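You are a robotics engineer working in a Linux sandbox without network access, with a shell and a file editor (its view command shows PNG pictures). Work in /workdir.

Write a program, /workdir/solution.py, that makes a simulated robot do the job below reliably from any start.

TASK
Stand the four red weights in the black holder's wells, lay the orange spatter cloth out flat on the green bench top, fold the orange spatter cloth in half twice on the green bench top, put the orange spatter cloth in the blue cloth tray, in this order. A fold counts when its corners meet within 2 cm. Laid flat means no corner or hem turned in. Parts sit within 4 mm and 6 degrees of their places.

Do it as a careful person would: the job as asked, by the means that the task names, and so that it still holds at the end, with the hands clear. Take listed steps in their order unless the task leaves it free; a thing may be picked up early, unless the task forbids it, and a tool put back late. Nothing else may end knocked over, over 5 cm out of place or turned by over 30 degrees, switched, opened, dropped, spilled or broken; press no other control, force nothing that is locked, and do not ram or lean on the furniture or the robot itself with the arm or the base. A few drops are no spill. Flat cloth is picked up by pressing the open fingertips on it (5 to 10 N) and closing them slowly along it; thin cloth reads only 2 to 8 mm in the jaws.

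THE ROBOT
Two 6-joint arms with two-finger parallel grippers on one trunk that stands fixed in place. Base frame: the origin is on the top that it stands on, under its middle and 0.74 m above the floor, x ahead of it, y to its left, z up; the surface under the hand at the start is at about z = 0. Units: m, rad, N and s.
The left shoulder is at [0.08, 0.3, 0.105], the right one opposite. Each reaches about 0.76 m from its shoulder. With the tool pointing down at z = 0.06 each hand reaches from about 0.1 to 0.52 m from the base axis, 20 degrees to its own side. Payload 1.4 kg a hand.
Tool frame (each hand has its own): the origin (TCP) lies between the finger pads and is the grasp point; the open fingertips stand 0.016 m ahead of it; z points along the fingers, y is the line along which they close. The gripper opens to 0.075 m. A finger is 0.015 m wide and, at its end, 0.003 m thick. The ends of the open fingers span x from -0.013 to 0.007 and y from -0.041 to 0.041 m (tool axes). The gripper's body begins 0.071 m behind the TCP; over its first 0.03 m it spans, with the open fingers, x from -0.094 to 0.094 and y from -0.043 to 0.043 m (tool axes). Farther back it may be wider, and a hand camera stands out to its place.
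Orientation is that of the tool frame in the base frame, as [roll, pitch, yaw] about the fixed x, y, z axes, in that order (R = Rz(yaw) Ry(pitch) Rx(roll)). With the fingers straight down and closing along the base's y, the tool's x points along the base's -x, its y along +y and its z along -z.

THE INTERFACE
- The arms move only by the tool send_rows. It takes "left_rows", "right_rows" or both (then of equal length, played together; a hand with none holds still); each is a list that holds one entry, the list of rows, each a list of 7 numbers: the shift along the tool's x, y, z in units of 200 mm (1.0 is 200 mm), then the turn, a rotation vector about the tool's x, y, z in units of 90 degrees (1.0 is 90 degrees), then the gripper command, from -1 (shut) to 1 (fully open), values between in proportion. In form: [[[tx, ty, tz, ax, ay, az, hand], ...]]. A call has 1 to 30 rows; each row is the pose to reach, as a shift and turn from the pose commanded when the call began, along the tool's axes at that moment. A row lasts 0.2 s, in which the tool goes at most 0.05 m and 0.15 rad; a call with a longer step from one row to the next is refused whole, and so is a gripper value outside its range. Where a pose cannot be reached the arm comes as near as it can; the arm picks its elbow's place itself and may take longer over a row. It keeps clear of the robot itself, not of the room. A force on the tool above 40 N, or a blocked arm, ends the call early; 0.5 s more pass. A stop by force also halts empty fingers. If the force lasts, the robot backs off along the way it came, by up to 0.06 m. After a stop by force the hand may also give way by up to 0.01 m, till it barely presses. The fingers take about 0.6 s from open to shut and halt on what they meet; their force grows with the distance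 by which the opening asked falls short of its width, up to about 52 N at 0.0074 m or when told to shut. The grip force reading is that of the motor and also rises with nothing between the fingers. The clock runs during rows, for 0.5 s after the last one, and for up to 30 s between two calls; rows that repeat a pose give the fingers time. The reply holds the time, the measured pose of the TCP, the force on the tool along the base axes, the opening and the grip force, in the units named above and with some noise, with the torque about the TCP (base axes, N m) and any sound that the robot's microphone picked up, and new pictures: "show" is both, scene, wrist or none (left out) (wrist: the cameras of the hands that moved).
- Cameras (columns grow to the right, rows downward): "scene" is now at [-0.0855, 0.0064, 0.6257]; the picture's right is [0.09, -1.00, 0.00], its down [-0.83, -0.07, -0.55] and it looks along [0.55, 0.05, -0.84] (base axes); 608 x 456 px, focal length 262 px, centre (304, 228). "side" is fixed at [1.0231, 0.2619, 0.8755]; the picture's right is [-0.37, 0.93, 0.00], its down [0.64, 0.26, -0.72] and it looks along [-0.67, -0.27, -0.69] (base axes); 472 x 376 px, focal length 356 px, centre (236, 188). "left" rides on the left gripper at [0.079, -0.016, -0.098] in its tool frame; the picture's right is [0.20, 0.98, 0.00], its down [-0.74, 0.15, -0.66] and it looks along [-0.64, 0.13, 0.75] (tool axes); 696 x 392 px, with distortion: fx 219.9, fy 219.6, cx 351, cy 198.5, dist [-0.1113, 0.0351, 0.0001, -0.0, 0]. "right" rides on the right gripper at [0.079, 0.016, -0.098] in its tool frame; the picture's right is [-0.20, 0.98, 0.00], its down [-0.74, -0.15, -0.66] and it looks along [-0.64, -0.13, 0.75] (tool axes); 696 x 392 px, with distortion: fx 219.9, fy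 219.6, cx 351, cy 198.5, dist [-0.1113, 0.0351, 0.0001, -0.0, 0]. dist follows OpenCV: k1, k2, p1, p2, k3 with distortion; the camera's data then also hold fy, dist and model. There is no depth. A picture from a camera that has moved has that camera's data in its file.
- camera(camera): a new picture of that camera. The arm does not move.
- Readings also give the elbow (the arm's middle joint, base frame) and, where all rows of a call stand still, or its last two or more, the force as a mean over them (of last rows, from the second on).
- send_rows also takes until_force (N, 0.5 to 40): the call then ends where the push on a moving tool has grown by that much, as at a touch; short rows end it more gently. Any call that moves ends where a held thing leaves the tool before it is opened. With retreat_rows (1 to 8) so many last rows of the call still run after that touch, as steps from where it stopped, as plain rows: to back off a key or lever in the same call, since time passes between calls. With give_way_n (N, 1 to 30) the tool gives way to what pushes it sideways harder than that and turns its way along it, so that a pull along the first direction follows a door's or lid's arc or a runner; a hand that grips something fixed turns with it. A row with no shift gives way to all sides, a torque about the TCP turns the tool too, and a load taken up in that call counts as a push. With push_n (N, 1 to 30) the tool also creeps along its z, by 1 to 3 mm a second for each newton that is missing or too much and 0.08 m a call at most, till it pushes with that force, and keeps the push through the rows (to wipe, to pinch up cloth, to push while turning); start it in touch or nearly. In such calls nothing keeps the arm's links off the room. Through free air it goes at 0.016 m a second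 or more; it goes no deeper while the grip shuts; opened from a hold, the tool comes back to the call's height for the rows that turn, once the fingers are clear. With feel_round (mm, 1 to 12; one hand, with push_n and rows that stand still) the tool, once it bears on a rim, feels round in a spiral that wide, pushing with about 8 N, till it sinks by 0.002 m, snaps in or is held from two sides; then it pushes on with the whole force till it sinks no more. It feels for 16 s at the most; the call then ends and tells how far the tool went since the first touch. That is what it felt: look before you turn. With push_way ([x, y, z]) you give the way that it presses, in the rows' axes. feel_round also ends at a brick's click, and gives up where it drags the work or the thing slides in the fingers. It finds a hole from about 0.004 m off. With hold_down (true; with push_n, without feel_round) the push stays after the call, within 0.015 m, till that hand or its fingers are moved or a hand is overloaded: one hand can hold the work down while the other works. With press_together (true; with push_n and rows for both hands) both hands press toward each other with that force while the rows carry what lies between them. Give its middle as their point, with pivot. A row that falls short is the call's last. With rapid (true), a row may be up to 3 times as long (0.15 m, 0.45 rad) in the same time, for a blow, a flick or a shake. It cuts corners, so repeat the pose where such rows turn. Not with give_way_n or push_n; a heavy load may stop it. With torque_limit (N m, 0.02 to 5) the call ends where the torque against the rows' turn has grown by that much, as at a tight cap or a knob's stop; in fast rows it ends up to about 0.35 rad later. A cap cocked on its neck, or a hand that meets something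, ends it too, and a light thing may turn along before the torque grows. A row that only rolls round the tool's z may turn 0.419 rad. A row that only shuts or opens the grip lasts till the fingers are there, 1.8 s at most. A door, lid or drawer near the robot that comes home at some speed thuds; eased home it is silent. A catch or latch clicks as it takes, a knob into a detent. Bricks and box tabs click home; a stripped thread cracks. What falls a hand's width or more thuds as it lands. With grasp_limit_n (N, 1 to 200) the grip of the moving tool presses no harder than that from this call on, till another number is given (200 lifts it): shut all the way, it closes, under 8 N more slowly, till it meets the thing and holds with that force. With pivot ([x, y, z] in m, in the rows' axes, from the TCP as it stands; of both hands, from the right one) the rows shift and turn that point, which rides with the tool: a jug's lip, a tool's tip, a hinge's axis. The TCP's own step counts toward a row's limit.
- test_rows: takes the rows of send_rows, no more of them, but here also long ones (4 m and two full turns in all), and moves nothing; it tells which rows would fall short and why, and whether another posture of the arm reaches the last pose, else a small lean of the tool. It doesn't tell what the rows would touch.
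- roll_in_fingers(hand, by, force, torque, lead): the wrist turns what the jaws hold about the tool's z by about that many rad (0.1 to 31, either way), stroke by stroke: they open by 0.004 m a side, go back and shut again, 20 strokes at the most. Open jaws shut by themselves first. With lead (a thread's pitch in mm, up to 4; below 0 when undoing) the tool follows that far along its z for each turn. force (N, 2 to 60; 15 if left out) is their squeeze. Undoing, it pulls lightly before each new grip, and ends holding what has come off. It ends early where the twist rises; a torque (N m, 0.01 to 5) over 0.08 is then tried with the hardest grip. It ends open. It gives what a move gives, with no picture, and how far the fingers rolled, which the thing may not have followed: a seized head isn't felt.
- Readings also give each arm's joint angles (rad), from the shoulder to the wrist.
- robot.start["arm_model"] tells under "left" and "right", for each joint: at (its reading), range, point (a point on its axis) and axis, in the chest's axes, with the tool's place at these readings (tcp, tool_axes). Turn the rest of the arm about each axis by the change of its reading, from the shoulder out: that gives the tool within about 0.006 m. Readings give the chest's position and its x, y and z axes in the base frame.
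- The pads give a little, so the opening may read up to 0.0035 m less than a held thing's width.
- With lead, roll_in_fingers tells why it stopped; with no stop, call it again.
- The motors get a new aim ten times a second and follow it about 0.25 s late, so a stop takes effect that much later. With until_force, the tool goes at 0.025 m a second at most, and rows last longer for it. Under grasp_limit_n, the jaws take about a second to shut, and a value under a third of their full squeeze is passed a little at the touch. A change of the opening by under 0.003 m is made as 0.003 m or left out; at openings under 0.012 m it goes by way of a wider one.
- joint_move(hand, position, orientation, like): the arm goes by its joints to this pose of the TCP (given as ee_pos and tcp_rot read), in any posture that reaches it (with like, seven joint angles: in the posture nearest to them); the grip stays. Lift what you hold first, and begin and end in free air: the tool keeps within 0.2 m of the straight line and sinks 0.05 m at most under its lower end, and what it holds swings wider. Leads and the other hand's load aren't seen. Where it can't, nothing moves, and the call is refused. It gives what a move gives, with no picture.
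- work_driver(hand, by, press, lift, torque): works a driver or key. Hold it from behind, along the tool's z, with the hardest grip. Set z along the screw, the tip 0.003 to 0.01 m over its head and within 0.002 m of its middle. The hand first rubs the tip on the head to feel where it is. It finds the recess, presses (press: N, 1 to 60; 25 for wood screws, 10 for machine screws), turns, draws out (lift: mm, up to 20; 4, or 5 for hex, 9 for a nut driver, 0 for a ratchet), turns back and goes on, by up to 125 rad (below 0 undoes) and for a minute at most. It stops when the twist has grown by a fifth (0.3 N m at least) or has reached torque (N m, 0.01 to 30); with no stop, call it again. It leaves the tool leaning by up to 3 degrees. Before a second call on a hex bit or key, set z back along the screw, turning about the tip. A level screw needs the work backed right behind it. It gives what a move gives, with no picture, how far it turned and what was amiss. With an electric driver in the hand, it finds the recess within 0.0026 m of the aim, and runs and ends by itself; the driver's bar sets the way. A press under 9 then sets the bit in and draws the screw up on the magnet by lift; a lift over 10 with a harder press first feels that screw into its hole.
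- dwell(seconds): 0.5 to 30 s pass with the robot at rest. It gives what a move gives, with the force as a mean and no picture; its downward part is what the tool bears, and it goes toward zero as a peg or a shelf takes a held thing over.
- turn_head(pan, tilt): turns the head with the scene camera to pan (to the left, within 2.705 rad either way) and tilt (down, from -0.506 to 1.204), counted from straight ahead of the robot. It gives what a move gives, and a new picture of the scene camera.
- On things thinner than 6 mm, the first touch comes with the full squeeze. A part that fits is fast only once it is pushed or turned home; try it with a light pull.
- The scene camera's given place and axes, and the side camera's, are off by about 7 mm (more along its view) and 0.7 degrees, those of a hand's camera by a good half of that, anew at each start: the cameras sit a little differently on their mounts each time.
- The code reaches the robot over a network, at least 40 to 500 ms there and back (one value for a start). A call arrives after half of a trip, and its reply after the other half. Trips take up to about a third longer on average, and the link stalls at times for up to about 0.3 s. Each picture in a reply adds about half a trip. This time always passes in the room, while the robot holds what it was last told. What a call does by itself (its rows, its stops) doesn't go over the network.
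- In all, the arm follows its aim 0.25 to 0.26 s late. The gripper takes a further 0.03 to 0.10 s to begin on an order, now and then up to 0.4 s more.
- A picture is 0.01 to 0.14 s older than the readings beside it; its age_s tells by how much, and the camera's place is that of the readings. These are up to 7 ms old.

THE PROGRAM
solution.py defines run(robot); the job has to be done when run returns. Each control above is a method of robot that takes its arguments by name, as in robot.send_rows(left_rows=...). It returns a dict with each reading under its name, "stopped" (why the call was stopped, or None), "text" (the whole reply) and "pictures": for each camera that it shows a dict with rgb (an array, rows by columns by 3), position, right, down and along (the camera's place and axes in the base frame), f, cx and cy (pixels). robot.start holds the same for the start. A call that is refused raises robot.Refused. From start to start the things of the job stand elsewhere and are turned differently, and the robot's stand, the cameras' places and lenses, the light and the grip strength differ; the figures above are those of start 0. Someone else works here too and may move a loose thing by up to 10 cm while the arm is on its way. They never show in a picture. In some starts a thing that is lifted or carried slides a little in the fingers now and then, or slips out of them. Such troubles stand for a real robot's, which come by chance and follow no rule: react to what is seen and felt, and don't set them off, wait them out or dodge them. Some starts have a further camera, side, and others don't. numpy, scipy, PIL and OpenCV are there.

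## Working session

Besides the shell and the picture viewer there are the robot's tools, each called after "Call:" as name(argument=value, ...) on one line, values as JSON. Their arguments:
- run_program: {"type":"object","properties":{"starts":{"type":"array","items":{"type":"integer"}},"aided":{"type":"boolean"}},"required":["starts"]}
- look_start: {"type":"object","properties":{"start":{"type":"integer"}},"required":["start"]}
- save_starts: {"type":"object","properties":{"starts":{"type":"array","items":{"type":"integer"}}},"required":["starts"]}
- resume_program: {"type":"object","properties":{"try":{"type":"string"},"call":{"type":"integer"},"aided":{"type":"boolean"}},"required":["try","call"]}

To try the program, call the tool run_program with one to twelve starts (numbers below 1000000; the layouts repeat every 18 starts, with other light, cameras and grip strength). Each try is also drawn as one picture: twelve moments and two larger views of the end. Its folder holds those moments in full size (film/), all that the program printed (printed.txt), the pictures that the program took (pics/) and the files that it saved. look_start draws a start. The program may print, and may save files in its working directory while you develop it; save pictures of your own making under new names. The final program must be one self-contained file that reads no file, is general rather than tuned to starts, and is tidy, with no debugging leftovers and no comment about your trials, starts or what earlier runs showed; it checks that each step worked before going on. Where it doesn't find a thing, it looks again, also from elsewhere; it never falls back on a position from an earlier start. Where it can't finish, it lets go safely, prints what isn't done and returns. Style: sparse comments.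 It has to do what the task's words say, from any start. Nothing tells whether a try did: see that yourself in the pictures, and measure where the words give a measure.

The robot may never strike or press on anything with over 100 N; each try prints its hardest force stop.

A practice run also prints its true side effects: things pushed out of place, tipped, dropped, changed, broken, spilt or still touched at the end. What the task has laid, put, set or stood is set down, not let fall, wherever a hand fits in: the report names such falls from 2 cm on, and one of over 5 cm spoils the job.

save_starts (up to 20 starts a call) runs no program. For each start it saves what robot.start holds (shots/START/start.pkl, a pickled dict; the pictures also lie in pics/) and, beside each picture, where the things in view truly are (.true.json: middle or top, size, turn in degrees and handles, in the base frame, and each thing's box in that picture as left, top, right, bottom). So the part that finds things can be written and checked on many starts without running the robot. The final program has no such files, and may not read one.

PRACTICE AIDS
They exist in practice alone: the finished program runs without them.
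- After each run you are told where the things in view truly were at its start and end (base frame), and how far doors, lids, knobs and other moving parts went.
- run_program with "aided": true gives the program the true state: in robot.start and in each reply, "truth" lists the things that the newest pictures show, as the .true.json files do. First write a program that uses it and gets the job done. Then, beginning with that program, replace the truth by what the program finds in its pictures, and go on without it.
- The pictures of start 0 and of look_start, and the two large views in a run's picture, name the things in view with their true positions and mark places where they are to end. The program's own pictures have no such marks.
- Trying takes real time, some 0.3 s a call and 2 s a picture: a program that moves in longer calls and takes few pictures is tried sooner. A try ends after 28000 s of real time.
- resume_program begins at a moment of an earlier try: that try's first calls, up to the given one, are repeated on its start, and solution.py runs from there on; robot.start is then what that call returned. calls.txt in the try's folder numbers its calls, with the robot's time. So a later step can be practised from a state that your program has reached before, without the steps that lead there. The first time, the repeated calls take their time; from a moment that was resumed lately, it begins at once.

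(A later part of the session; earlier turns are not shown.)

View /workdir/view/a.png

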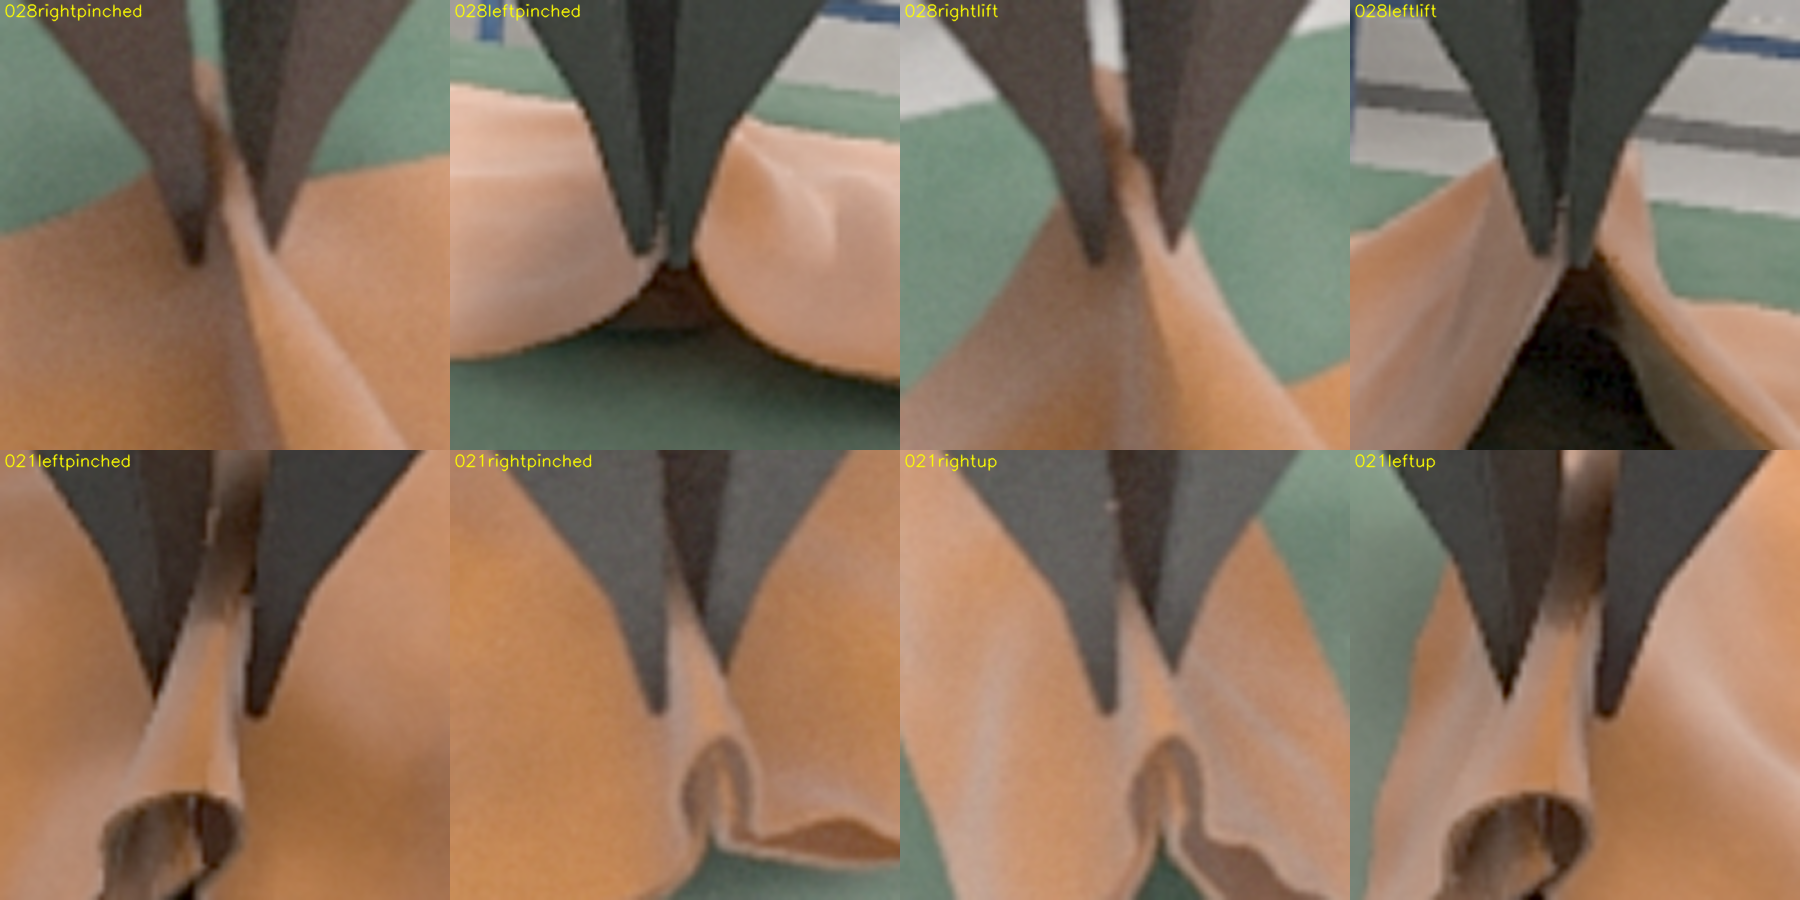

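```bash
cd /workdir; wc -l src/*.py dev/*.py; cat src/1_core.py
```

```text
   310 src/1_core.py
   213 src/2_vision.py
    38 src/2_vision_cloth.py
   136 src/3_setup.py
   198 src/4_weights.py
    77 src/5_hands.py
    14 dev/_state.py
   180 dev/cl.py
    58 dev/debug.py
    19 dev/e_c1.py
    23 dev/e_c10.py
    15 dev/e_c2.py
    29 dev/e_c3.py
    17 dev/e_c4.py
    24 dev/e_c5.py
    21 dev/e_c6.py
    15 dev/e_c7.py
    20 dev/e_c8.py
    31 dev/e_c9.py
    18 dev/e_cal.py
    20 dev/e_map.py
    24 dev/e_map2.py
     8 dev/e_w.py
    34 dev/kin.py
    97 dev/l.py
    21 dev/lay.py
    63 dev/lib0.py
    12 dev/mont.py
    15 dev/mt.py
    60 dev/off.py
    31 dev/resume.py
   972 dev/sol.py
    22 dev/t1.py
     9 dev/t10.py
    39 dev/t2.py
    10 dev/t3.py
    17 dev/t4.py
    10 dev/t5.py
    16 dev/t6.py
    22 dev/t7.py
    18 dev/t8.py
    15 dev/t9.py
    23 dev/t_col.py
    13 dev/t_corner.py
    16 dev/t_hand.py
    26 dev/t_hover.py
    44 dev/t_plan.py
    24 dev/trace.py
    13 dev/truths.py
    43 dev/vis0.py
  3193 total
"""Stands the weights in the holder, then spreads the cloth, folds it twice and lays it in the tray."""
import itertools
from collections import namedtuple

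import cv2
import numpy as np
from scipy.ndimage import map_coordinates
from scipy.optimize import least_squares
from scipy.spatial.transform import Rotation

UP = np.array([0., 0., 1.])
TIP = .016
OPEN = .075


class Unfinished(Exception):
    pass


class Stopped(Exception):
    pass


# ---------------------------------------------------------------- geometry

def turn(vector):
    return cv2.Rodrigues(np.asarray(vector, float))[0]


def turn_of(R):
    return Rotation.from_matrix(R).as_rotvec()


def norm(v):
    return np.linalg.norm(v, axis=-1)


def unit(v):
    return v / np.maximum(norm(v), 1e-12)[..., None]


def bearing(v):
    return np.arctan2(v[1], v[0])


def towards(angle):
    return np.array([np.cos(angle), np.sin(angle)])


def across(v):
    return np.stack([-v[..., 1], v[..., 0]], -1)


def wrap(angle):
    return (angle + np.pi) % (2 * np.pi) - np.pi


def at(xy, z):
    return np.array([xy[0], xy[1], z])


def tool(heading, lean=0., roll=0.):
    """Fingers down, leaning towards the heading and closing across it, then rolled about themselves."""
    return turn(UP * heading) @ turn([0, -lean, 0]) @ np.diag([-1., 1., -1.]) @ turn(-UP * roll)


def gap_to_path(points, a, b):
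    share = np.clip((points - a) @ (b - a) / max((b - a) @ (b - a), 1e-9), 0, 1)
    return norm(points - a - share[:, None] * (b - a)).min(initial=1.)


# ---------------------------------------------------------------- arms

Step = namedtuple('Step', 'p R jaw press rows pace', defaults=(None, None, None, None, 1, .04))


class Arm:
    """Kinematics of one arm, with the calibrated difference between its readings and the truth."""
    JOINTS = [0, 1, 3, 4, 5, 6]
    STIFFNESS = np.array([80., 80., 80., 20., 10., 10.])
    SAG = np.array([0., -.002, .002, -.002, 0., 0.])
    LAG, LAG_PER_REACH = np.array([.005, .004, .015, .017, .009, .01]), np.array([0., .04, 0., 0., 0., 0.])

    def __init__(self, name, start):
        model, chest = start['arm_model'][name], np.array(start['chest position'])
        self.name, self.side = name, 1 if name == 'left' else -1
        self.home = np.array(model['at'])[self.JOINTS]
        self.low, self.high = np.array(model['range'])[self.JOINTS].T
        self.low[2] = .25
        self.points = np.array(model['point'])[self.JOINTS] + chest
        self.axes = unit(np.array(model['axis'])[self.JOINTS])
        self.tcp = np.array(model['tcp']) + chest
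        self.tcp_axes = Rotation.from_matrix(np.array(model['tool_axes']).T).as_matrix()
        self.base = self.points[0, :2]
        self.home_jacobian = self.chain(self.posture(at(self.base + [.34, 0], .1)))[2][:3]
        self.error = np.zeros(9)
        self.way = np.zeros(6)
        self.jaw, self.press = OPEN, 0.
        self.read(start)
        self.rebase()
        camera = start['pictures'][name]
        p, R = self.reading
        self.lens_turn = Rotation.from_matrix(np.array([camera[k] for k in ('right', 'down', 'along')]) @ R).as_matrix()
        self.lens_place = R.T @ (camera['position'] - p)

    def posture(self, p):
        return np.array([bearing(p[:2] - self.base) * self.axes[0, 2], .4, 1.45, 1.2, 1.57, 0.])

    def chain(self, q):
        R, t, points, axes = np.eye(3), np.zeros(3), [], []
        for axis, point, angle in zip(self.axes, self.points, q - self.home):
            points.append(R @ point + t)
            axes.append(R @ axis)
            Q = turn(axis * angle)
            t, R = t + R @ (point - Q @ point), R @ Q
        p, axes = R @ self.tcp + t, np.array(axes)
        return p, R @ self.tcp_axes, np.vstack([np.cross(axes, p - np.array(points)).T, axes.T])

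    def true(self, q, error=None):
        error = self.error if error is None else error
        p, R, J = self.chain(q + error[:6])
        return p + error[6:9] - self.home_jacobian @ error[:6], R, J

    def solve(self, p, R, q=None, margin=.07, model=None):
        """Joint readings that put the tool at a pose, or as near as they can, and the miss."""
        q = self.posture(p) if q is None else q
        low, high = self.low + margin, self.high - margin
        for _ in range(25):
            now, axes, J = (model or self.true)(q)
            miss = np.r_[p - now, .1 * turn_of(R @ axes.T)]
            if norm(miss) < 5e-5:
                break
            J[3:] *= .1
            pull = J.T @ miss
            J[:, ((q <= low) & (pull < 0)) | ((q >= high) & (pull > 0))] = 0
            change = J.T @ np.linalg.solve(J @ J.T + 2e-5 * np.eye(6), miss)
            q = np.clip(q + change / max(1., 2 * np.abs(change).max()), low, high)
            if norm(change) < 1e-4:
                break
        return q, norm(miss)

    def clears_base(self, p, R):
        lens, wrist = p + R @ self.lens_place, p - .1 * R[:, 2]
        return p[2] > .2 or norm(lens[:2] - self.base) > .1 and norm(wrist[:2] - self.base) > .115

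    def reaches(self, p, R):
        return self.clears_base(p, R) and self.solve(p, R)[1] < 5e-4

    def heading(self, p):
        return bearing(p[:2] - self.base)

    def least_lean(self, points, heading=None, start=0., roll=0.):
        for lean in np.arange(start, 1.9, .07):
            if all(self.reaches(p, tool(self.heading(p) if heading is None else heading, lean, roll)) for p in points):
                return lean
        return None

    def read(self, reply):
        self.reading = (np.array(reply[self.name + '_ee_pos']),
                        Rotation.from_euler('xyz', reply[self.name + '_tcp_rot']).as_matrix())
        angles = np.array(reply[self.name + '_joint angles'])[self.JOINTS]
        self.q = self.solve(*self.reading, angles, -.1, self.chain)[0]
        self.width = reply[self.name + '_width']
        self.force = np.array(reply.get(self.name + '_mean force', reply[self.name + '_contact_force']))

    def rebase(self):
        self.aim, self.goal_q, self.press = self.reading, self.q, 0.

    @property
    def pose(self):
        return self.true(self.q)[:2]

    @property
    def goal(self):
        return self.true(self.goal_q)[:2]

    def command(self, p, R, press):
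        """The pose to ask for, so that the soft joints come to rest at p, R and press down."""
        q = self.solve(p, R, self.goal_q, .03)[0]
        self.way = np.clip(self.way + (q - self.goal_q) / .003, -1, 1)
        self.goal_q, self.press = q, press
        bend = -press * self.chain(q)[2][2] / self.STIFFNESS
        lag = self.LAG + self.LAG_PER_REACH * norm(p[:2] - self.base)
        return self.chain(np.clip(q + self.SAG + lag * self.way + bend, self.low, self.high))[:2]


class Rig:
    """Both arms and the cameras; moves are given in true base coordinates."""

    def __init__(self, robot):
        self.robot = robot
        self.left, self.right = self.arms = [Arm(name, robot.start) for name in ('left', 'right')]
        self.scene_error = np.zeros(6)
        self.views = {}

    def call(self, name, **arguments):
        reply = getattr(self.robot, name)(**arguments)
        for arm in self.arms:
            if arm.name + '_ee_pos' in reply:
                arm.read(reply)
        self.views = {arm: View(reply['pictures'][arm.name], arm) for arm in self.arms
                      if arm.name in reply.get('pictures', {})}
        return reply

    def look(self, arm=None):
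        picture = self.call('camera', camera=arm.name if arm else 'scene')['pictures']
        return self.views[arm] if arm else View(picture['scene']).corrected(self.scene_error)

    def anchor(self, arm, p, R):
        """A move by the joints, after which the commanded pose is known again."""
        q = arm.solve(p, R)[0]
        aim = arm.chain(q)[:2]
        self.call('joint_move', hand=arm.name, position=aim[0].tolist(),
                  orientation=Rotation.from_matrix(aim[1]).as_euler('xyz').tolist(),
                  like=np.insert(q, 2, 0.).tolist())
        arm.aim, arm.goal_q, arm.press = aim, q, 0.

    def move(self, plans, look=False, rest=1):
        """Plays one list of steps for each arm, together."""
        tracks = {arm: [] for arm in plans}
        for steps in zip(*plans.values()):
            legs, count = [], 1
            for arm, step in zip(plans, steps):
                p, R = arm.goal
                shift = np.zeros(3) if step.p is None else step.p - p
                twist = np.zeros(3) if step.R is None else turn_of(step.R @ R.T)
                legs.append((arm, step, p, R, shift, twist, arm.jaw, arm.press))
                count = max(count, step.rows, int(np.ceil(max(norm(shift) / step.pace, norm(twist) / .12))))
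            for arm, step, p, R, shift, twist, jaw, press in legs:
                arm.jaw = jaw if step.jaw is None else step.jaw
                end = press if step.press is None else step.press
                for share in np.arange(1, count + 1) / count:
                    pose = arm.command(p + share * shift, turn(share * twist) @ R, press + share * (end - press))
                    tracks[arm].append((*pose, jaw + share * (arm.jaw - jaw) if step.rows > 1 else arm.jaw))
        self.play(tracks, look, rest)

    def go(self, arm, *steps, **options):
        self.move({arm: steps}, **options)
        return self.views.get(arm)

    def play(self, tracks, look, rest):
        rows, last = [], [arm.aim for arm in tracks]
        for row in zip(*tracks.values()):
            twists = [turn_of(new[1] @ old[1].T) for old, new in zip(last, row)]
            parts = int(max(max(norm(new[0] - old[0]) / .049, norm(twist) / .148)
                            for old, new, twist in zip(last, row, twists))) + 1
            rows += [[(old[0] + share * (new[0] - old[0]), turn(share * twist) @ old[1], new[2])
                      for old, new, twist in zip(last, row, twists)] for share in np.arange(1, parts + 1) / parts]
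            last = row
        rows += rows[-1:] * rest
        while rows:
            count = 1
            while count < min(30, len(rows)) and all(
                    norm(turn_of(arm.aim[1].T @ row[1])) < 2.9 for arm, row in zip(tracks, rows[count])):
                count += 1
            batch, rows, arguments = rows[:count], rows[count:], {}
            for i, arm in enumerate(tracks):
                p, R = arm.aim
                arguments[arm.name + '_rows'] = [[
                    [*(R.T @ (row[i][0] - p) / .2).tolist(), *(turn_of(R.T @ row[i][1]) / (np.pi / 2)).tolist(),
                     float(np.clip(2 * row[i][2] / OPEN - 1, -1, 1))] for row in batch]]
            reply = self.call('send_rows', show='wrist' if look and not rows else 'none', **arguments)
            for i, arm in enumerate(tracks):
                arm.aim = batch[-1][i][:2]
            reason = reply['stopped'] or next((key for key in reply if 'out of reach' in key), None)
            if reason:
                for arm in tracks:
                    arm.rebase()
                raise Stopped(reason)

    def park_step(self, arm, heading=1.45):
        heading *= arm.side
        return Step(at(arm.base + .28 * towards(heading), .14), tool(heading, .2), press=0.)

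    def route(self, arm, p, R, height=.13):
        """Steps that rise, swing round the arm's base at a safe height and come down to a pose."""
        now, axes = arm.goal
        steps = []
        for share in (0, .25, .5, .75, 1):
            heading = arm.heading(now) + share * wrap(arm.heading(p) - arm.heading(now))
            reach = norm(now[:2] - arm.base) * (1 - share) + norm(p[:2] - arm.base) * share
            point = at(arm.base + reach * towards(heading), max(height, now[2] + share * (p[2] - now[2])))
            ends = [turn(UP * (heading - arm.heading(x))) @ Q for x, Q in ((now, axes), (p, R))]
            rolls = [arm.solve(x, Q)[0][5] for x, Q in ((now, axes), (p, R))]
            spin = -arm.axes[5] @ arm.tcp_axes[:, 2] * (rolls[0] - rolls[1])
            twist = turn_of(ends[1] @ turn(-UP * spin) @ ends[0].T)
            Q = turn(share * twist) @ ends[0] @ turn(UP * spin * share)
            for lean in np.arange(0, .8, .1):
                leant = turn(lean * at(-across(towards(heading)), 0)) @ Q
                if arm.reaches(point, leant):
                    Q = leant
                    break
            steps.append(Step(point, Q, press=0.))
        return steps + [Step(p, R)]

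    def park(self, *arms, heading=1.45):
        self.move({arm: self.route(arm, *self.park_step(arm, heading)[:2]) for arm in arms}, rest=0)

    def recover(self, *arms):
        """Lets go, rises and takes a known pose, after a call that changed the commanded one."""
        for arm in arms:
            for _ in range(3):
                arm.rebase()
                p, R = arm.goal
                try:
                    self.go(arm, Step(jaw=max(arm.jaw, .045), rows=4), Step(at(p, max(p[2], .1))))
                    break
                except Stopped:
                    pass
            self.anchor(arm, *arm.goal)
```

```bash
cd /workdir; cat src/5_hands.py dev/cl.py dev/e_c9.py dev/e_c10.py; cat dev/resume.py dev/show.sh dev/build.sh dev/debug.py
```

```text
# ---------------------------------------------------------------- handling cloth

class Hands:
    """Pinching, carrying and letting go of cloth. A grip's facing is 1 if the cloth lies ahead of the hand, else -1."""

    def __init__(self, rig):
        self.rig = rig
        self.facing = {}

    @staticmethod
    def stance(arm, point, inward, facings=(1, -1), slack=.6):
        """Cost, axes and facing of a hand with both fingertips on the bench, closing across the inward direction."""
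        options = []
        for facing in facings:
            for off in np.arange(-slack, slack + .01, .15):
                heading = bearing(inward * facing) + off
                outward = np.cos(heading - arm.heading(point))
                for lean in np.arange(0, .9, .1) * np.sign(outward):
                    options.append((abs(off) + .6 * abs(lean) + .1 * (1 - outward), heading, lean, facing))
        for cost, heading, lean, facing in sorted(options):
            R = tool(heading, lean)
            if abs(wrap(heading - arm.heading(point))) < 2 and all(
                    arm.reaches(at(point, .002) - back * R[:, 2], R) for back in (TIP, .05)):
                return cost, R, facing
        return np.inf, None, 0

    @staticmethod
    def toe(R):
        """The lowest point of the fingers' ends, from the TCP."""
        return R @ [.001 - .006 * np.clip(R[2, 0] / .08, -1, 1), 0., TIP]

    def touching(self, point, R, back=0.):
        return at(point, 0.) - self.toe(R) - back * R[:, 2]

    @staticmethod
    def nearest_axes(arm, p, roll):
        """The tool's axes at p with the least lean and about this roll."""
        leans = np.arange(-.6, 1.9, .07)
        leans = leans[np.argsort(np.abs(leans - max(0., 3 * p[2] - .35) - .01))]
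        for wanted in (np.clip(roll, -1.85, 1.85), np.clip(roll, -1.4, 1.4), np.copysign(1., roll)):
            for lean in leans:
                R = tool(arm.heading(p), lean, wanted)
                if arm.reaches(p, R):
                    return R
        return tool(arm.heading(p), np.clip(3 * p[2] + .5, 0, 1.4), np.clip(roll, -1.4, 1.4))

    def airborne(self, arm, p, body):
        """A step that holds the cloth at p, with its body leaving the fingers towards a bearing."""
        return Step(p, self.nearest_axes(arm, p, wrap(body + (self.facing[arm] < 0) * np.pi - arm.heading(p))), press=0.)

    def pinch(self, grips, jaw=.045, press=7.):
        """grips: a point and the tool's axes for each arm, which hovers there already."""
        self.rig.move({arm: [Step(self.touching(point, R, .015), R, jaw), Step(self.touching(point, R), pace=.008),
                             Step(press=press, rows=2)] for arm, (point, R) in grips.items()}, rest=1)
        try:
            self.rig.move({arm: [Step(jaw=0., rows=10), Step(rows=2)] for arm in grips}, rest=0)
        except Stopped:
            self.rig.move({arm: [Step(self.touching(point, R), R, 0., press), Step(rows=3)]
                           for arm, (point, R) in grips.items()}, rest=0)
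        self.rig.move({arm: [Step(press=0.), Step(self.touching(point, R, .03), pace=.015)]
                       for arm, (point, R) in grips.items()}, rest=0)
        return [arm for arm in grips if arm.width > .0008]

    def carry(self, paths, pace=.035, rest=1):
        """paths: for each arm, places and the bearings of the cloth's body there."""
        self.rig.move({arm: [self.airborne(arm, p, body)._replace(pace=pace) for p, body in path]
                       for arm, path in paths.items()}, rest=rest)

    def slide(self, strokes, press=5.):
        """strokes: for each arm, the two points between which its shut fingers drag the cloth along the bench."""
        poses = {arm: [(xy, self.nearest_axes(arm, at(xy, TIP), -arm.heading(xy))) for xy in ends]
                 for arm, ends in strokes.items()}
        self.rig.move({arm: self.rig.route(arm, self.touching(*a, .04), a[1]) + [
            Step(jaw=0.), Step(self.touching(*a), pace=.01), Step(press=press, rows=2), Step(self.touching(*b), b[1], pace=.012),
            Step(rows=2), Step(press=0.), Step(self.touching(*b, .04), pace=.02)] for arm, (a, b) in poses.items()})
def snap(rig, tag, cams=('scene',)):
    for c in cams:
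        try: rig.call('camera', camera=c)
        except Exception as e: pass
        _LOG[-1]['tag'] = tag
    C, o = tcloth(); dbg('SNAP', tag, None if C is None else np.round(C, 3).tolist(), o, 'w', rig.left.width, rig.right.width)
    return C
def lane(b):
    C = b.tray[:2] + np.array([[1, -1], [-1, -1]]) * .14 @ turn(UP * b.tray[2])[:2, :2].T
    return (C[:, 1].min() + b.holder[1] + .072) / 2
def grab(h, arm, tip, inward, depth=.025, facings=(1, -1), **k):
    rig = h.rig; point = tip + depth * inward
    cost, R, facing = h.stance(arm, point, inward, facings); dbg('stance', arm.name, point, cost, facing)
    h.facing[arm] = facing
    rig.go(arm, *rig.route(arm, h.touching(point, R, .05), R), Step(jaw=.045), look=True)
    _LOG[-1]['tag'] = 'hover'
    got = h.pinch({arm: (point, R)}, **k); dbg('pinched', arm.name, arm.width)
    rig.look(arm); _LOG[-1]['tag'] = 'pinched'
    return got
def line(a, b, n=5):
    return [a + (b - a) * s for s in np.arange(1, n + 1) / n]
def body_of(h, arm):
    R = arm.goal[1]; return bearing(-R[:, 0] * h.facing[arm])
def blend(h, arm, goal, body, n=5):
    b0 = body_of(h, arm); off = (h.facing[arm] < 0) * np.pi
    p = arm.goal[0]; r0 = wrap(b0 + off - arm.heading(p)); r1 = wrap(body + off - arm.heading(goal))
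    return [(q, arm.heading(q) + r0 + (r1 - r0) * s - off) for q, s in zip(line(p, goal, n), np.arange(1, n + 1) / n)]
def tips_dir(view, c):
    ch = Chart(view, 0., .002, c - .05, c + .05); m = ch['orange'] > .5
    P = ch.points(np.argwhere(m)[:, ::-1]); P = P[norm(P - c) < .045]
    return unit(P.mean(0) - c)
def stretch(h, mid, z, span, x=.4):
    rig = h.rig; L, R = rig.arms
    paths = {a: blend(h, a, np.array([x, mid + a.side * span / 2, z]), -a.side * np.pi / 2, 6) for a in rig.arms}
    h.carry(paths)
    while span < .56:
        span += .03
        h.carry({a: [(np.array([x, mid + a.side * span / 2, z]), -a.side * np.pi / 2)] for a in rig.arms}, pace=.012)
        got = norm(L.pose[0] - R.pose[0]); dbg('span', span, got, L.force, R.force, L.width, R.width)
        if span - got > .018: break
    return got
def put(h, goals, press=3., jaw=.045):
    """goals: arm -> (point, inward)"""
    rig = h.rig; st = {}
    for a, (point, inward) in goals.items():
        cost, R, f = h.stance(a, point, inward, (h.facing[a],), slack=.9); dbg('put stance', a.name, cost)
        st[a] = (point, R if R is not None else a.goal[1])
    rig.move({a: [Step(h.touching(p, R, .012), R, pace=.02), Step(h.touching(p, R), pace=.008), Step(press=press, rows=2),
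                  Step(jaw=jaw, rows=6), Step(press=0.), Step(h.touching(p, R, .05), pace=.02)] for a, (p, R) in st.items()}, look=True)
    _LOG[-1]['tag'] = 'put'
def grab2(h, goals, slack=.3, jaw=.045, press=7., facings=(1, -1)):
    rig = h.rig; st = {}
    for a, (point, inward) in goals.items():
        cost, R, h.facing[a] = h.stance(a, point, inward, facings, slack=slack); dbg('stance', a.name, point, cost, h.facing[a]); st[a] = (point, R)
    rig.move({a: rig.route(a, h.touching(p, R, .05), R) + [Step(jaw=jaw)] for a, (p, R) in st.items()}, look=True); _LOG[-1]['tag'] = 'hover'
    got = h.pinch(st, jaw, press); dbg('pinched', [(a.name, a.width) for a in st])
    for a in st: rig.look(a); _LOG[-1]['tag'] = 'pinched'
    return got
def flatten_truth(rig, b, h):
    A, B = rig.arms; mid = lane(b); far = truth('bench')[0]['top'][0] + .36
    C = snap(rig, 'start')
    for k in range(3):
        try:
            if grab(h, A, C[2, :2], tips_dir(rig.look(), C[2, :2]), depth=.025 + .008 * k): break
        except Stopped: rig.recover(A)
        rig.park(A); C = snap(rig, 'start')
    top = np.array([.36, mid - .1, .52])
    up = at(A.goal[0][:2] * .7 + top[:2] * .3, .22)
    h.carry({A: blend(h, A, up, -np.pi / 2 if h.facing[A] > 0 else np.pi, 3)}, rest=0)
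    h.carry({A: blend(h, A, top, -2.3 if h.facing[A] > 0 else np.pi - .8)}, rest=1)
    h.carry({A: blend(h, A, np.array([.4, mid + .42, .17]), -np.pi / 2, 7)}, pace=.035)
    C = snap(rig, 'kite'); v = rig.look()
    P = v.on_level(max(v.blobs('orange', 100), key=len)); tip = P[np.argmax(norm(P - A.goal[0][:2]))]
    grab(h, B, tip, tips_dir(v, tip))
    span = stretch(h, mid + .04, .32, .42)
    def both(x, z, y, n=4, body=0.): return {a: blend(h, a, np.array([x, y + a.side * span / 2, z]), -a.side * (np.pi / 2 - body), n) for a in rig.arms}
    y = mid + .3 - span / 2
    h.carry(both(.52, .3, y)); h.carry(both(.22, .09, y), pace=.03)
    h.carry({B: blend(h, B, np.array([.2, mid - .08, .04]), np.pi / 2, 3)})
    rig.go(B, Step(jaw=.06, rows=3), Step(B.goal[0] + .05 * UP)); rig.park(B)
    C = snap(rig, 'triangle'); k = 1 if C[1, 0] > C[3, 0] else 3
    grab(h, B, C[k, :2], tips_dir(rig.look(), C[k, :2]))
    span = stretch(h, mid, .44, .33) - .005
    snap(rig, 'edge', ('scene', 'side'))
    h.carry(both(far + .03, .44, mid), rest=2); h.carry(both(far + .03, .25, mid)); 
    near = far - .015 - .4 + .018
    h.carry(both(near + .15, .1, mid), pace=.03); h.carry(both(near + .01, .04, mid, body=.7), pace=.02)
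    snap(rig, 'laid', ('scene',))
    put(h, {a: (np.array([near, mid + a.side * span / 2]), towards(-a.side * np.pi / 4)) for a in rig.arms})
    rig.park(*rig.arms)
    return snap(rig, 'flat'), mid
def sides(C):
    """near-left, far-left, far-right, near-right"""
    P = C[:, :2]; m = P.mean(0)
    return np.array([P[np.argmax((P - m) @ d)] for d in ([-1, 1], [1, 1], [1, -1], [-1, -1])])
def mism(C):
    D = norm(C[:, None, :2] - C[None, :, :2]); o = np.argsort(D[0])[1]; r = [k for k in (1, 2, 3) if k != o]
    return np.round((C[o] - C[0])[:2] * 1000), np.round((C[r[1]] - C[r[0]])[:2] * 1000), (0, o, *r)
def corner_goals(P, Q, centre, depth=.025):
    out = []
    for c in (P, Q):
        d = unit(centre - c); out.append((c + depth * d, d))
    return out
def tag(t): _LOG[-1]['tag'] = t
def see_corner(view, tip, inward, z, width=.025):
    return Patch(view, z, .001, tip, (.11, .11)).corner(tip, inward, width=width)
def pinch_corners(h, targets, depth=.022, jaw=.04, press=7., facings=(1, -1), slack=.3):
    rig = h.rig; st = {}; h.level = {}
    for a, (tip, inward) in targets.items():
        cost, R, h.facing[a] = h.stance(a, tip + depth * inward, inward, facings, slack=slack); dbg('stance', a.name, tip, cost, h.facing[a])
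        st[a] = [tip + depth * inward, R, tip, inward]
    rig.move({a: rig.route(a, h.touching(s[0], s[1], .035), s[1]) + [Step(jaw=jaw)] for a, s in st.items()}, look=True); tag('hover')
    for a, s in st.items():
        c = see_corner(rig.views[a], s[2], s[3], .002); dbg('hover', a.name, c)
        if c: s[0], s[2] = c[0] + depth * c[1], c[0]
    todo = list(st)
    for k in range(3):
        rig.move({a: [Step(h.touching(st[a][0], st[a][1]) + .012 * UP, press=0.), Step(h.touching(st[a][0], st[a][1]), pace=.006), Step(press=press, rows=2)] for a in todo}, look=True, rest=1); tag('touch')
        for a in list(todo):
            s = st[a]; p, R = a.pose; toe = p + h.toe(R); h.level[a] = toe[2]
            c = see_corner(rig.views[a], s[2], s[3], toe[2] + .001)
            miss = c[0] + depth * c[1] - toe[:2] if c else np.zeros(2); dbg('touch', a.name, c, 'toe', toe, 'miss', miss)
            if norm(miss) < .003 or k == 2: todo.remove(a)
            else: s[0], s[2] = s[0] + miss, c[0]
        if not todo: break
        rig.move({a: [Step(a.goal[0] + .012 * UP, press=0.)] for a in todo}, rest=0)
    close(h, st, press)
    return st
def close(h, st, press=7., rows=10):
    rig = h.rig
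    try: rig.move({a: [Step(jaw=0., rows=rows), Step(rows=2)] for a in st}, rest=0)
    except Stopped:
        rig.move({a: [Step(h.touching(s[0], s[1]), s[1], 0., press), Step(rows=3)] for a, s in st.items()}, rest=0)
    rig.move({a: [Step(press=0.), Step(h.touching(s[0], s[1], .025), pace=.015)] for a, s in st.items()}, rest=0, look=True); tag('pinched')
    dbg('pinched', [(a.name, a.width) for a in st])
def held(u, facing, lean, tilt=0., trail=None):
    R = tool(bearing(u * facing), lean * facing)
    return R if not tilt else turn(tilt * at(-across(trail), 0)) @ R
def settle(h, st, jaw, press, tries=3, tol=.0015):
    rig = h.rig; aim = {a: p.copy() for a, (p, R) in st.items()}; todo = list(st)
    for k in range(tries):
        rig.move({a: [Step(h.touching(aim[a], st[a][1]) + .012 * UP, st[a][1], jaw, 0.), Step(h.touching(aim[a], st[a][1]), pace=.006), Step(press=press, rows=2)] for a in todo}, rest=1)
        for a in list(todo):
            p, R = a.pose; miss = st[a][0] - (p + h.toe(R))[:2]; dbg('touch', a.name, miss * 1000, 'z', (p + h.toe(R))[2], 'roll', np.degrees(R[2, 1]))
            if abs(miss @ R[:2, 1]) < tol and norm(miss) < .004 or k == tries - 1: todo.remove(a)
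            else: aim[a] += miss
        if not todo: break
    return {a: (aim[a], st[a][1]) for a in st}
def dbgC(rig, a, t):
    rig.look(a); tag(t); dbg(t, np.round(tcloth()[0] * 1000).astype(int).tolist(), rig.left.width, rig.right.width)
def shut(h, st, press, rows=4):
    rig = h.rig
    try: rig.move({a: [Step(jaw=0., rows=rows)] for a in st}, rest=2)
    except Stopped:
        rig.move({a: [Step(h.touching(p, R), R, 0., press), Step(rows=3)] for a, (p, R) in st.items()}, rest=0)
    dbgC(rig, list(st)[0], 'shut')
    rig.move({a: [Step(press=0.), Step(h.touching(p, R) + .025 * UP, pace=.012)] for a, (p, R) in st.items()}, rest=0, look=True); tag('pinched')
    dbg('pinched', [(a.name, a.width) for a in st])
def pair_step(h, centre, u, span, tilt, pace=.03):
    """u: from the left hand to the right hand"""
    out = {}
    for a in h.rig.arms:
        p = centre - at(a.side * span / 2 * u, 0); inward = a.side * u
        opts = sorted(((abs(t - tilt) + 1.5 * abs(l - h.lean[a]), t, l) for t in tilt + np.arange(-.8, .9, .1) for l in h.lean[a] + np.arange(-.5, .6, .1)))
        for c, t, l in opts:
            R = held(inward, h.facing[a], l, t, across(u))
            if a.reaches(p, R): break
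        else: dbg('NOREACH', a.name, p); R = held(inward, h.facing[a], h.lean[a], tilt, across(u))
        if c > .06: dbg('pair', a.name, p, 'tilt %.1f lean %.1f' % (t, l))
        out[a] = Step(p, R, press=0., pace=pace)
    return out
def pair_go(h, *steps, **k):
    h.rig.move({a: [s[a] for s in steps] for a in h.rig.arms}, **k)
def lay_over_edge(h, y, span, x0, far=.595, tilt=.5):
    rig = h.rig; u = np.array([0, -1.])
    S = lambda x, z, t, pace=.03: pair_step(h, np.array([x, y, z]), u, span, t, pace)
    pair_go(h, S(.52, .27, .5), S(far + .035, .25, .7), S(far + .04, .13, .7), rest=2); snap(rig, 'beyond', ('side',))
    pair_go(h, S(far - .025, .05, .7, .02), S(.48, .035, .6, .02), S(x0 + .05, .025, tilt, .02), S(x0 + .02, .02, tilt, .01), look=True); tag('laid')
    snap(rig, 'laid', ('side',))
    rig.move({a: [Step(jaw=.014), Step(a.goal[0] + [-.03, 0, .008], pace=.008), Step(a.goal[0] + [-.03, 0, .05])] for a in rig.arms}, look=True); tag('put')
import re
@guarded
def run(robot):
    rig, b = resumed(robot); h = Hands(rig); A, B = rig.arms; mid = lane(b); dbg('mid', mid)
    C = snap(rig, 'flat'); Q = sides(C); l, r = (Q[0] + Q[1]) / 2, (Q[2] + Q[3]) / 2; e = unit(r - l); D = .018
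    h.facing = {A: 1, B: 1}; h.lean = {A: 0., B: 0.}
    st = {A: (l + D * e, held(e, 1, 0.)), B: (r - D * e, held(-e, 1, 0.))}
    rig.move({a: rig.route(a, h.touching(p, R, .05), R) + [Step(jaw=.04)] for a, (p, R) in st.items()}, look=True); tag('hover')
    st = settle(h, st, .04, 10.); shut(h, st, 10.)
    span = norm(r - l) - 2 * D + .012; y = (l[1] + r[1]) / 2
    pair_go(h, pair_step(h, np.array([.39, y, .12]), e, span, 0., .02), pair_step(h, np.array([.42, y, .27]), e, span, .3))
    lay_over_edge(h, y, span, .235)
    rig.park(*rig.arms); C = snap(rig, 'fold1', ('scene', 'side')); dbg(mism(C))
    def test(poses):
        kw = {}
        for a, P in poses.items():
            p, R = a.aim
            kw[a.name + '_rows'] = [[[*(R.T @ (q - p) / .2).tolist(), *(turn_of(R.T @ Q) / (np.pi / 2)).tolist(), 0.] for q, Q in P]]
        try: return rig.call('test_rows', **kw)['text']
        except robot.Refused as e: return 'REFUSED ' + str(e)
    rig.move({A: rig.route(A, np.array([.42, .08, .13]), tool(0, .1)), B: rig.route(B, np.array([.2, -.1, .13]), tool(0, .5))})
    ds = np.arange(.24, .1, -.01); X = np.array([1., 0]); Y = np.array([0, 1.])
    def show(t, *k):
        m = re.findall(r'\(row (\d+): ([^;]*)', t); dbg('MAP', *k, [('%.2f' % ds[int(k) - 1], w[8:50]) for k, w in m], t[:40] if not m else '')
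    for fl in (0, .2, .4):
        for nl in (.4, .6, .8, 1.):
            show(test({A: [(at([.42, .04], .016), tool(0, fl)) for d in ds], B: [(at([.42 - d, .04], .016), tool(0, nl)) for d in ds]}), fl, nl)
    rig.move({A: [Step(np.array([.42, .2, .13]), held(-Y, -1, .3, .5, X))], B: [Step(np.array([.35, -.1, .13]), held(Y, 1, .5, .5, X))]})
    for fl in (0, .2, .4):
        for nl in (.2, .5, .8):
            show(test({A: [(at([.45, .15], .05), held(-Y, -1, fl, .5, X)) for d in ds], B: [(at([.45, .15 - d], .05), held(Y, 1, nl, .5, X)) for d in ds]}), 'end', fl, nl)
@guarded
def run(robot):
    rig, b = resumed(robot); h = Hands(rig); A, B = rig.arms; mid = lane(b)
    C = snap(rig, 'strip'); y = C[:, 1].mean(); X = np.array([1., 0]); D = .017; J = .06
    far, near = np.array([C[:, 0].mean() - D, y]), np.array([.243 + D - .003, y]); F, N = B, A
    h.facing = {F: -1, N: 1}; h.lean = {F: -.3, N: .6}
    st = {N: (near, held(X, 1, h.lean[N])), F: (far, held(-X, -1, h.lean[F]))}
    dbg([a.reaches(h.touching(*s), s[1]) for a, s in st.items()], [a.reaches(h.touching(*s) + .03 * UP, s[1]) for a, s in st.items()])
    for a, (p, R) in st.items():
        side = at([0, a.side * .1], 0)
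        rig.go(a, *rig.route(a, h.touching(p, R) + .045 * UP + side, R), Step(h.touching(p, R) + .03 * UP, jaw=J), look=True); tag('hover')
    st = settle(h, st, J, 10.); shut(h, st, 10.)
    span = norm(far - near) + .008; c = (far + near) / 2
    U = lambda s: towards(-np.pi / 2 - F.side * (1 - s) * np.pi / 2)
    pair_go(h, pair_step(h, at(c, .1), U(.08), span, 0., .02), look=True); tag('lift'); snap(rig, 'lift', ('side',))
    pair_go(h, pair_step(h, at(c, .245), U(.35), span, .2), look=True); tag('hang'); snap(rig, 'hang', ('side',))
    steps = []
    for s in (.55, .75, 1):
        h.lean[F] = -.3 + .4 * s
        steps.append(pair_step(h, at(c + s * ([.47, .0] - c), .26), U(s), span, .45 * s))
    pair_go(h, *steps); snap(rig, 'turned', ('side', 'scene'))
    lay_over_edge(h, .0, span, .27)
    rig.park(*rig.arms); C = snap(rig, 'fold2', ('scene', 'side')); dbg(norm(C[:, None, :2] - C[None, :, :2]).max())
"""usage: resume.py TRY CALL files...   builds solution.py with the state after that call embedded"""
import sys, pickle, base64, zlib, subprocess, numpy as np
d, n = '/workdir/runs/' + sys.argv[1], int(sys.argv[2])
L = pickle.load(open(d + '/log.pkl', 'rb'))
e = [e for e in L['log'] if e['n'] == n][0]
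def plain(x):
    if isinstance(x, dict): return {k: plain(v) for k, v in x.items() if k not in ('rgb', 'text')}
    if isinstance(x, (list, tuple)): return [plain(v) for v in x]
    if isinstance(x, np.ndarray): return x.tolist()
    if isinstance(x, np.generic): return x.item()
    return x
# the aim is updated after the call returns: take the state logged at the beginning of the next call if there is one
nxt = [x for x in L['log'] if x['n'] == n + 1]
arms = e.get('after') or (nxt[0]['arms'] if nxt and nxt[0]['name'] == 'camera' else e['arms'])
assert e['name'] == 'camera' or 'after' in e or (nxt and nxt[0]['name'] == 'camera'), 'resume at a camera call'
st = plain(dict(start=L['start'], arms=arms, scene_error=e['scene_error'], holder=L['holder'], tray=L['tray'], n=n, extra=e.get('extra', {})))
open('/workdir/dev/_state.py', 'w').write('\n_STATE = ' + repr(st) + '''
_START = _STATE['start']
def resumed(robot):
    class R: start = _START
    rig = Rig(R); rig.robot = robot
    for a in rig.arms:
        for k, v in _STATE['arms'][a.name].items():
            setattr(a, k, tuple(np.array(x) for x in v) if k == 'aim' else np.array(v) if isinstance(v, list) else v)
    rig.scene_error = np.array(_STATE['scene_error']); _T['n'] = _STATE['n']
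    b = Bench(rig); b.holder, b.tray = np.array(_STATE['holder']), np.array(_STATE['tray'])
    b.holder_arm, b.tray_arm = sorted(rig.arms, key=lambda arm: norm(arm.base - b.holder[:2]))
    b.view = rig.look()
    return rig, b
''')
subprocess.run(['/workdir/dev/build.sh', 'dev/_state.py'] + sys.argv[3:])
#!/bin/bash
# show.sh RUN [tagged args]
cd /workdir/dev; date; d=$(ls -d ../runs/$1_start* | tr '\n' ' '); for x in $d; do echo $x; grep -v '^ \|^Traceback\|^$' $x/dbg.txt | cut -c1-190 | tail -${N:-40}; done
python3 -c "
from off import *
tagged('$d'.split(),${2:-cols=6,sc=.9})"
#!/bin/bash
cd /workdir; cat src/*.py > dev/sol.py
if [ -n "$1" ]; then cat src/*.py dev/debug.py "$@" > solution.py; else cat src/*.py > solution.py; fi
python3 -m py_compile solution.py && date


# ================================================================ development only
import pickle as _pk, time as _tm, traceback as _tb
_LOG = []; _OUT = open('dbg.txt', 'w'); _T = {'t': 0., 'truth': None, 'n': 0}
np.set_printoptions(suppress=True, linewidth=200, precision=4)
def dbg(*a):
    print('[%d %.0f]' % (_T['n'], _T['t']), *a, file=_OUT, flush=True)
def truth(word):
    return [t for t in (_T['truth'] or []) if word in t['name']]
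def tcloth():
    t = truth('spatter')
    return (np.array(t[0]['own_corners']), t[0]['lies_open']) if t else (None, None)
_call = Rig.call
def _logged(self, name, **kw):
    r = _call(self, name, **kw)
    _T['n'] += 1; _T['t'] = r.get('t', _T['t'])
    if r.get('truth'): _T['truth'] = r['truth']
    st = {a.name: dict(q=a.q, goal_q=a.goal_q, error=a.error, lens_place=a.lens_place, lens_turn=a.lens_turn, way=a.way, aim=a.aim, jaw=a.jaw, press=a.press) for a in self.arms}
    _LOG.append(dict(n=_T['n'], name=name, kw={k: v for k, v in kw.items() if not k.endswith('_rows')}, reply=r, arms=st, scene_error=self.scene_error, wall=_tm.time()))
    if r.get('stopped'): dbg('STOPPED', r['stopped'])
    for k in r:
        if 'out of reach' in k: dbg('REACH', k[:5], r[k])
    txt = r.get('text', '')
    for line in txt.split('\n'):
        if name not in ('camera', 'test_rows') and not line.startswith(('t:', 'left', 'right', 'chest', 'head', 'stopped')): dbg('TEXT', line)
    return r
Rig.call = _logged
def save_log(robot):
    _pk.dump(dict(start=robot.start, log=_LOG), open('log.pkl', 'wb'))
def guarded(f):
    def g(robot):
        _T['truth'] = robot.start.get('truth'); t0 = _tm.time()
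        try:
            f(robot)
        except Exception:
            dbg(_tb.format_exc()); print(_tb.format_exc()[-400:])
        finally:
            dbg('real', round(_tm.time() - t0)); save_log(robot)
    return g
_BENCH = []
_binit = Bench.__init__
def _bi(self, rig): _binit(self, rig); _BENCH.append(self)
Bench.__init__ = _bi
_save = save_log
def save_log(robot):
    b = _BENCH[-1] if _BENCH else None
    extra = dict(holder=b.holder, tray=b.tray) if b else {}
    _pk.dump(dict(start=globals().get('_START', robot.start), log=_LOG, **extra), open('log.pkl', 'wb'))

_play = Rig.play
def _played(self, tracks, look, rest):
    try: _play(self, tracks, look, rest)
    finally:
        _LOG[-1]['after'] = {a.name: dict(q=a.q, goal_q=a.goal_q, error=a.error, lens_place=a.lens_place, lens_turn=a.lens_turn, way=a.way, aim=a.aim, jaw=a.jaw, press=a.press) for a in self.arms}
    for a in tracks:
        if norm(a.pose[0] - a.goal[0]) > .014: dbg('SHORT', a.name, 'goal', a.goal[0], 'is', a.pose[0])
Rig.play = _played
```

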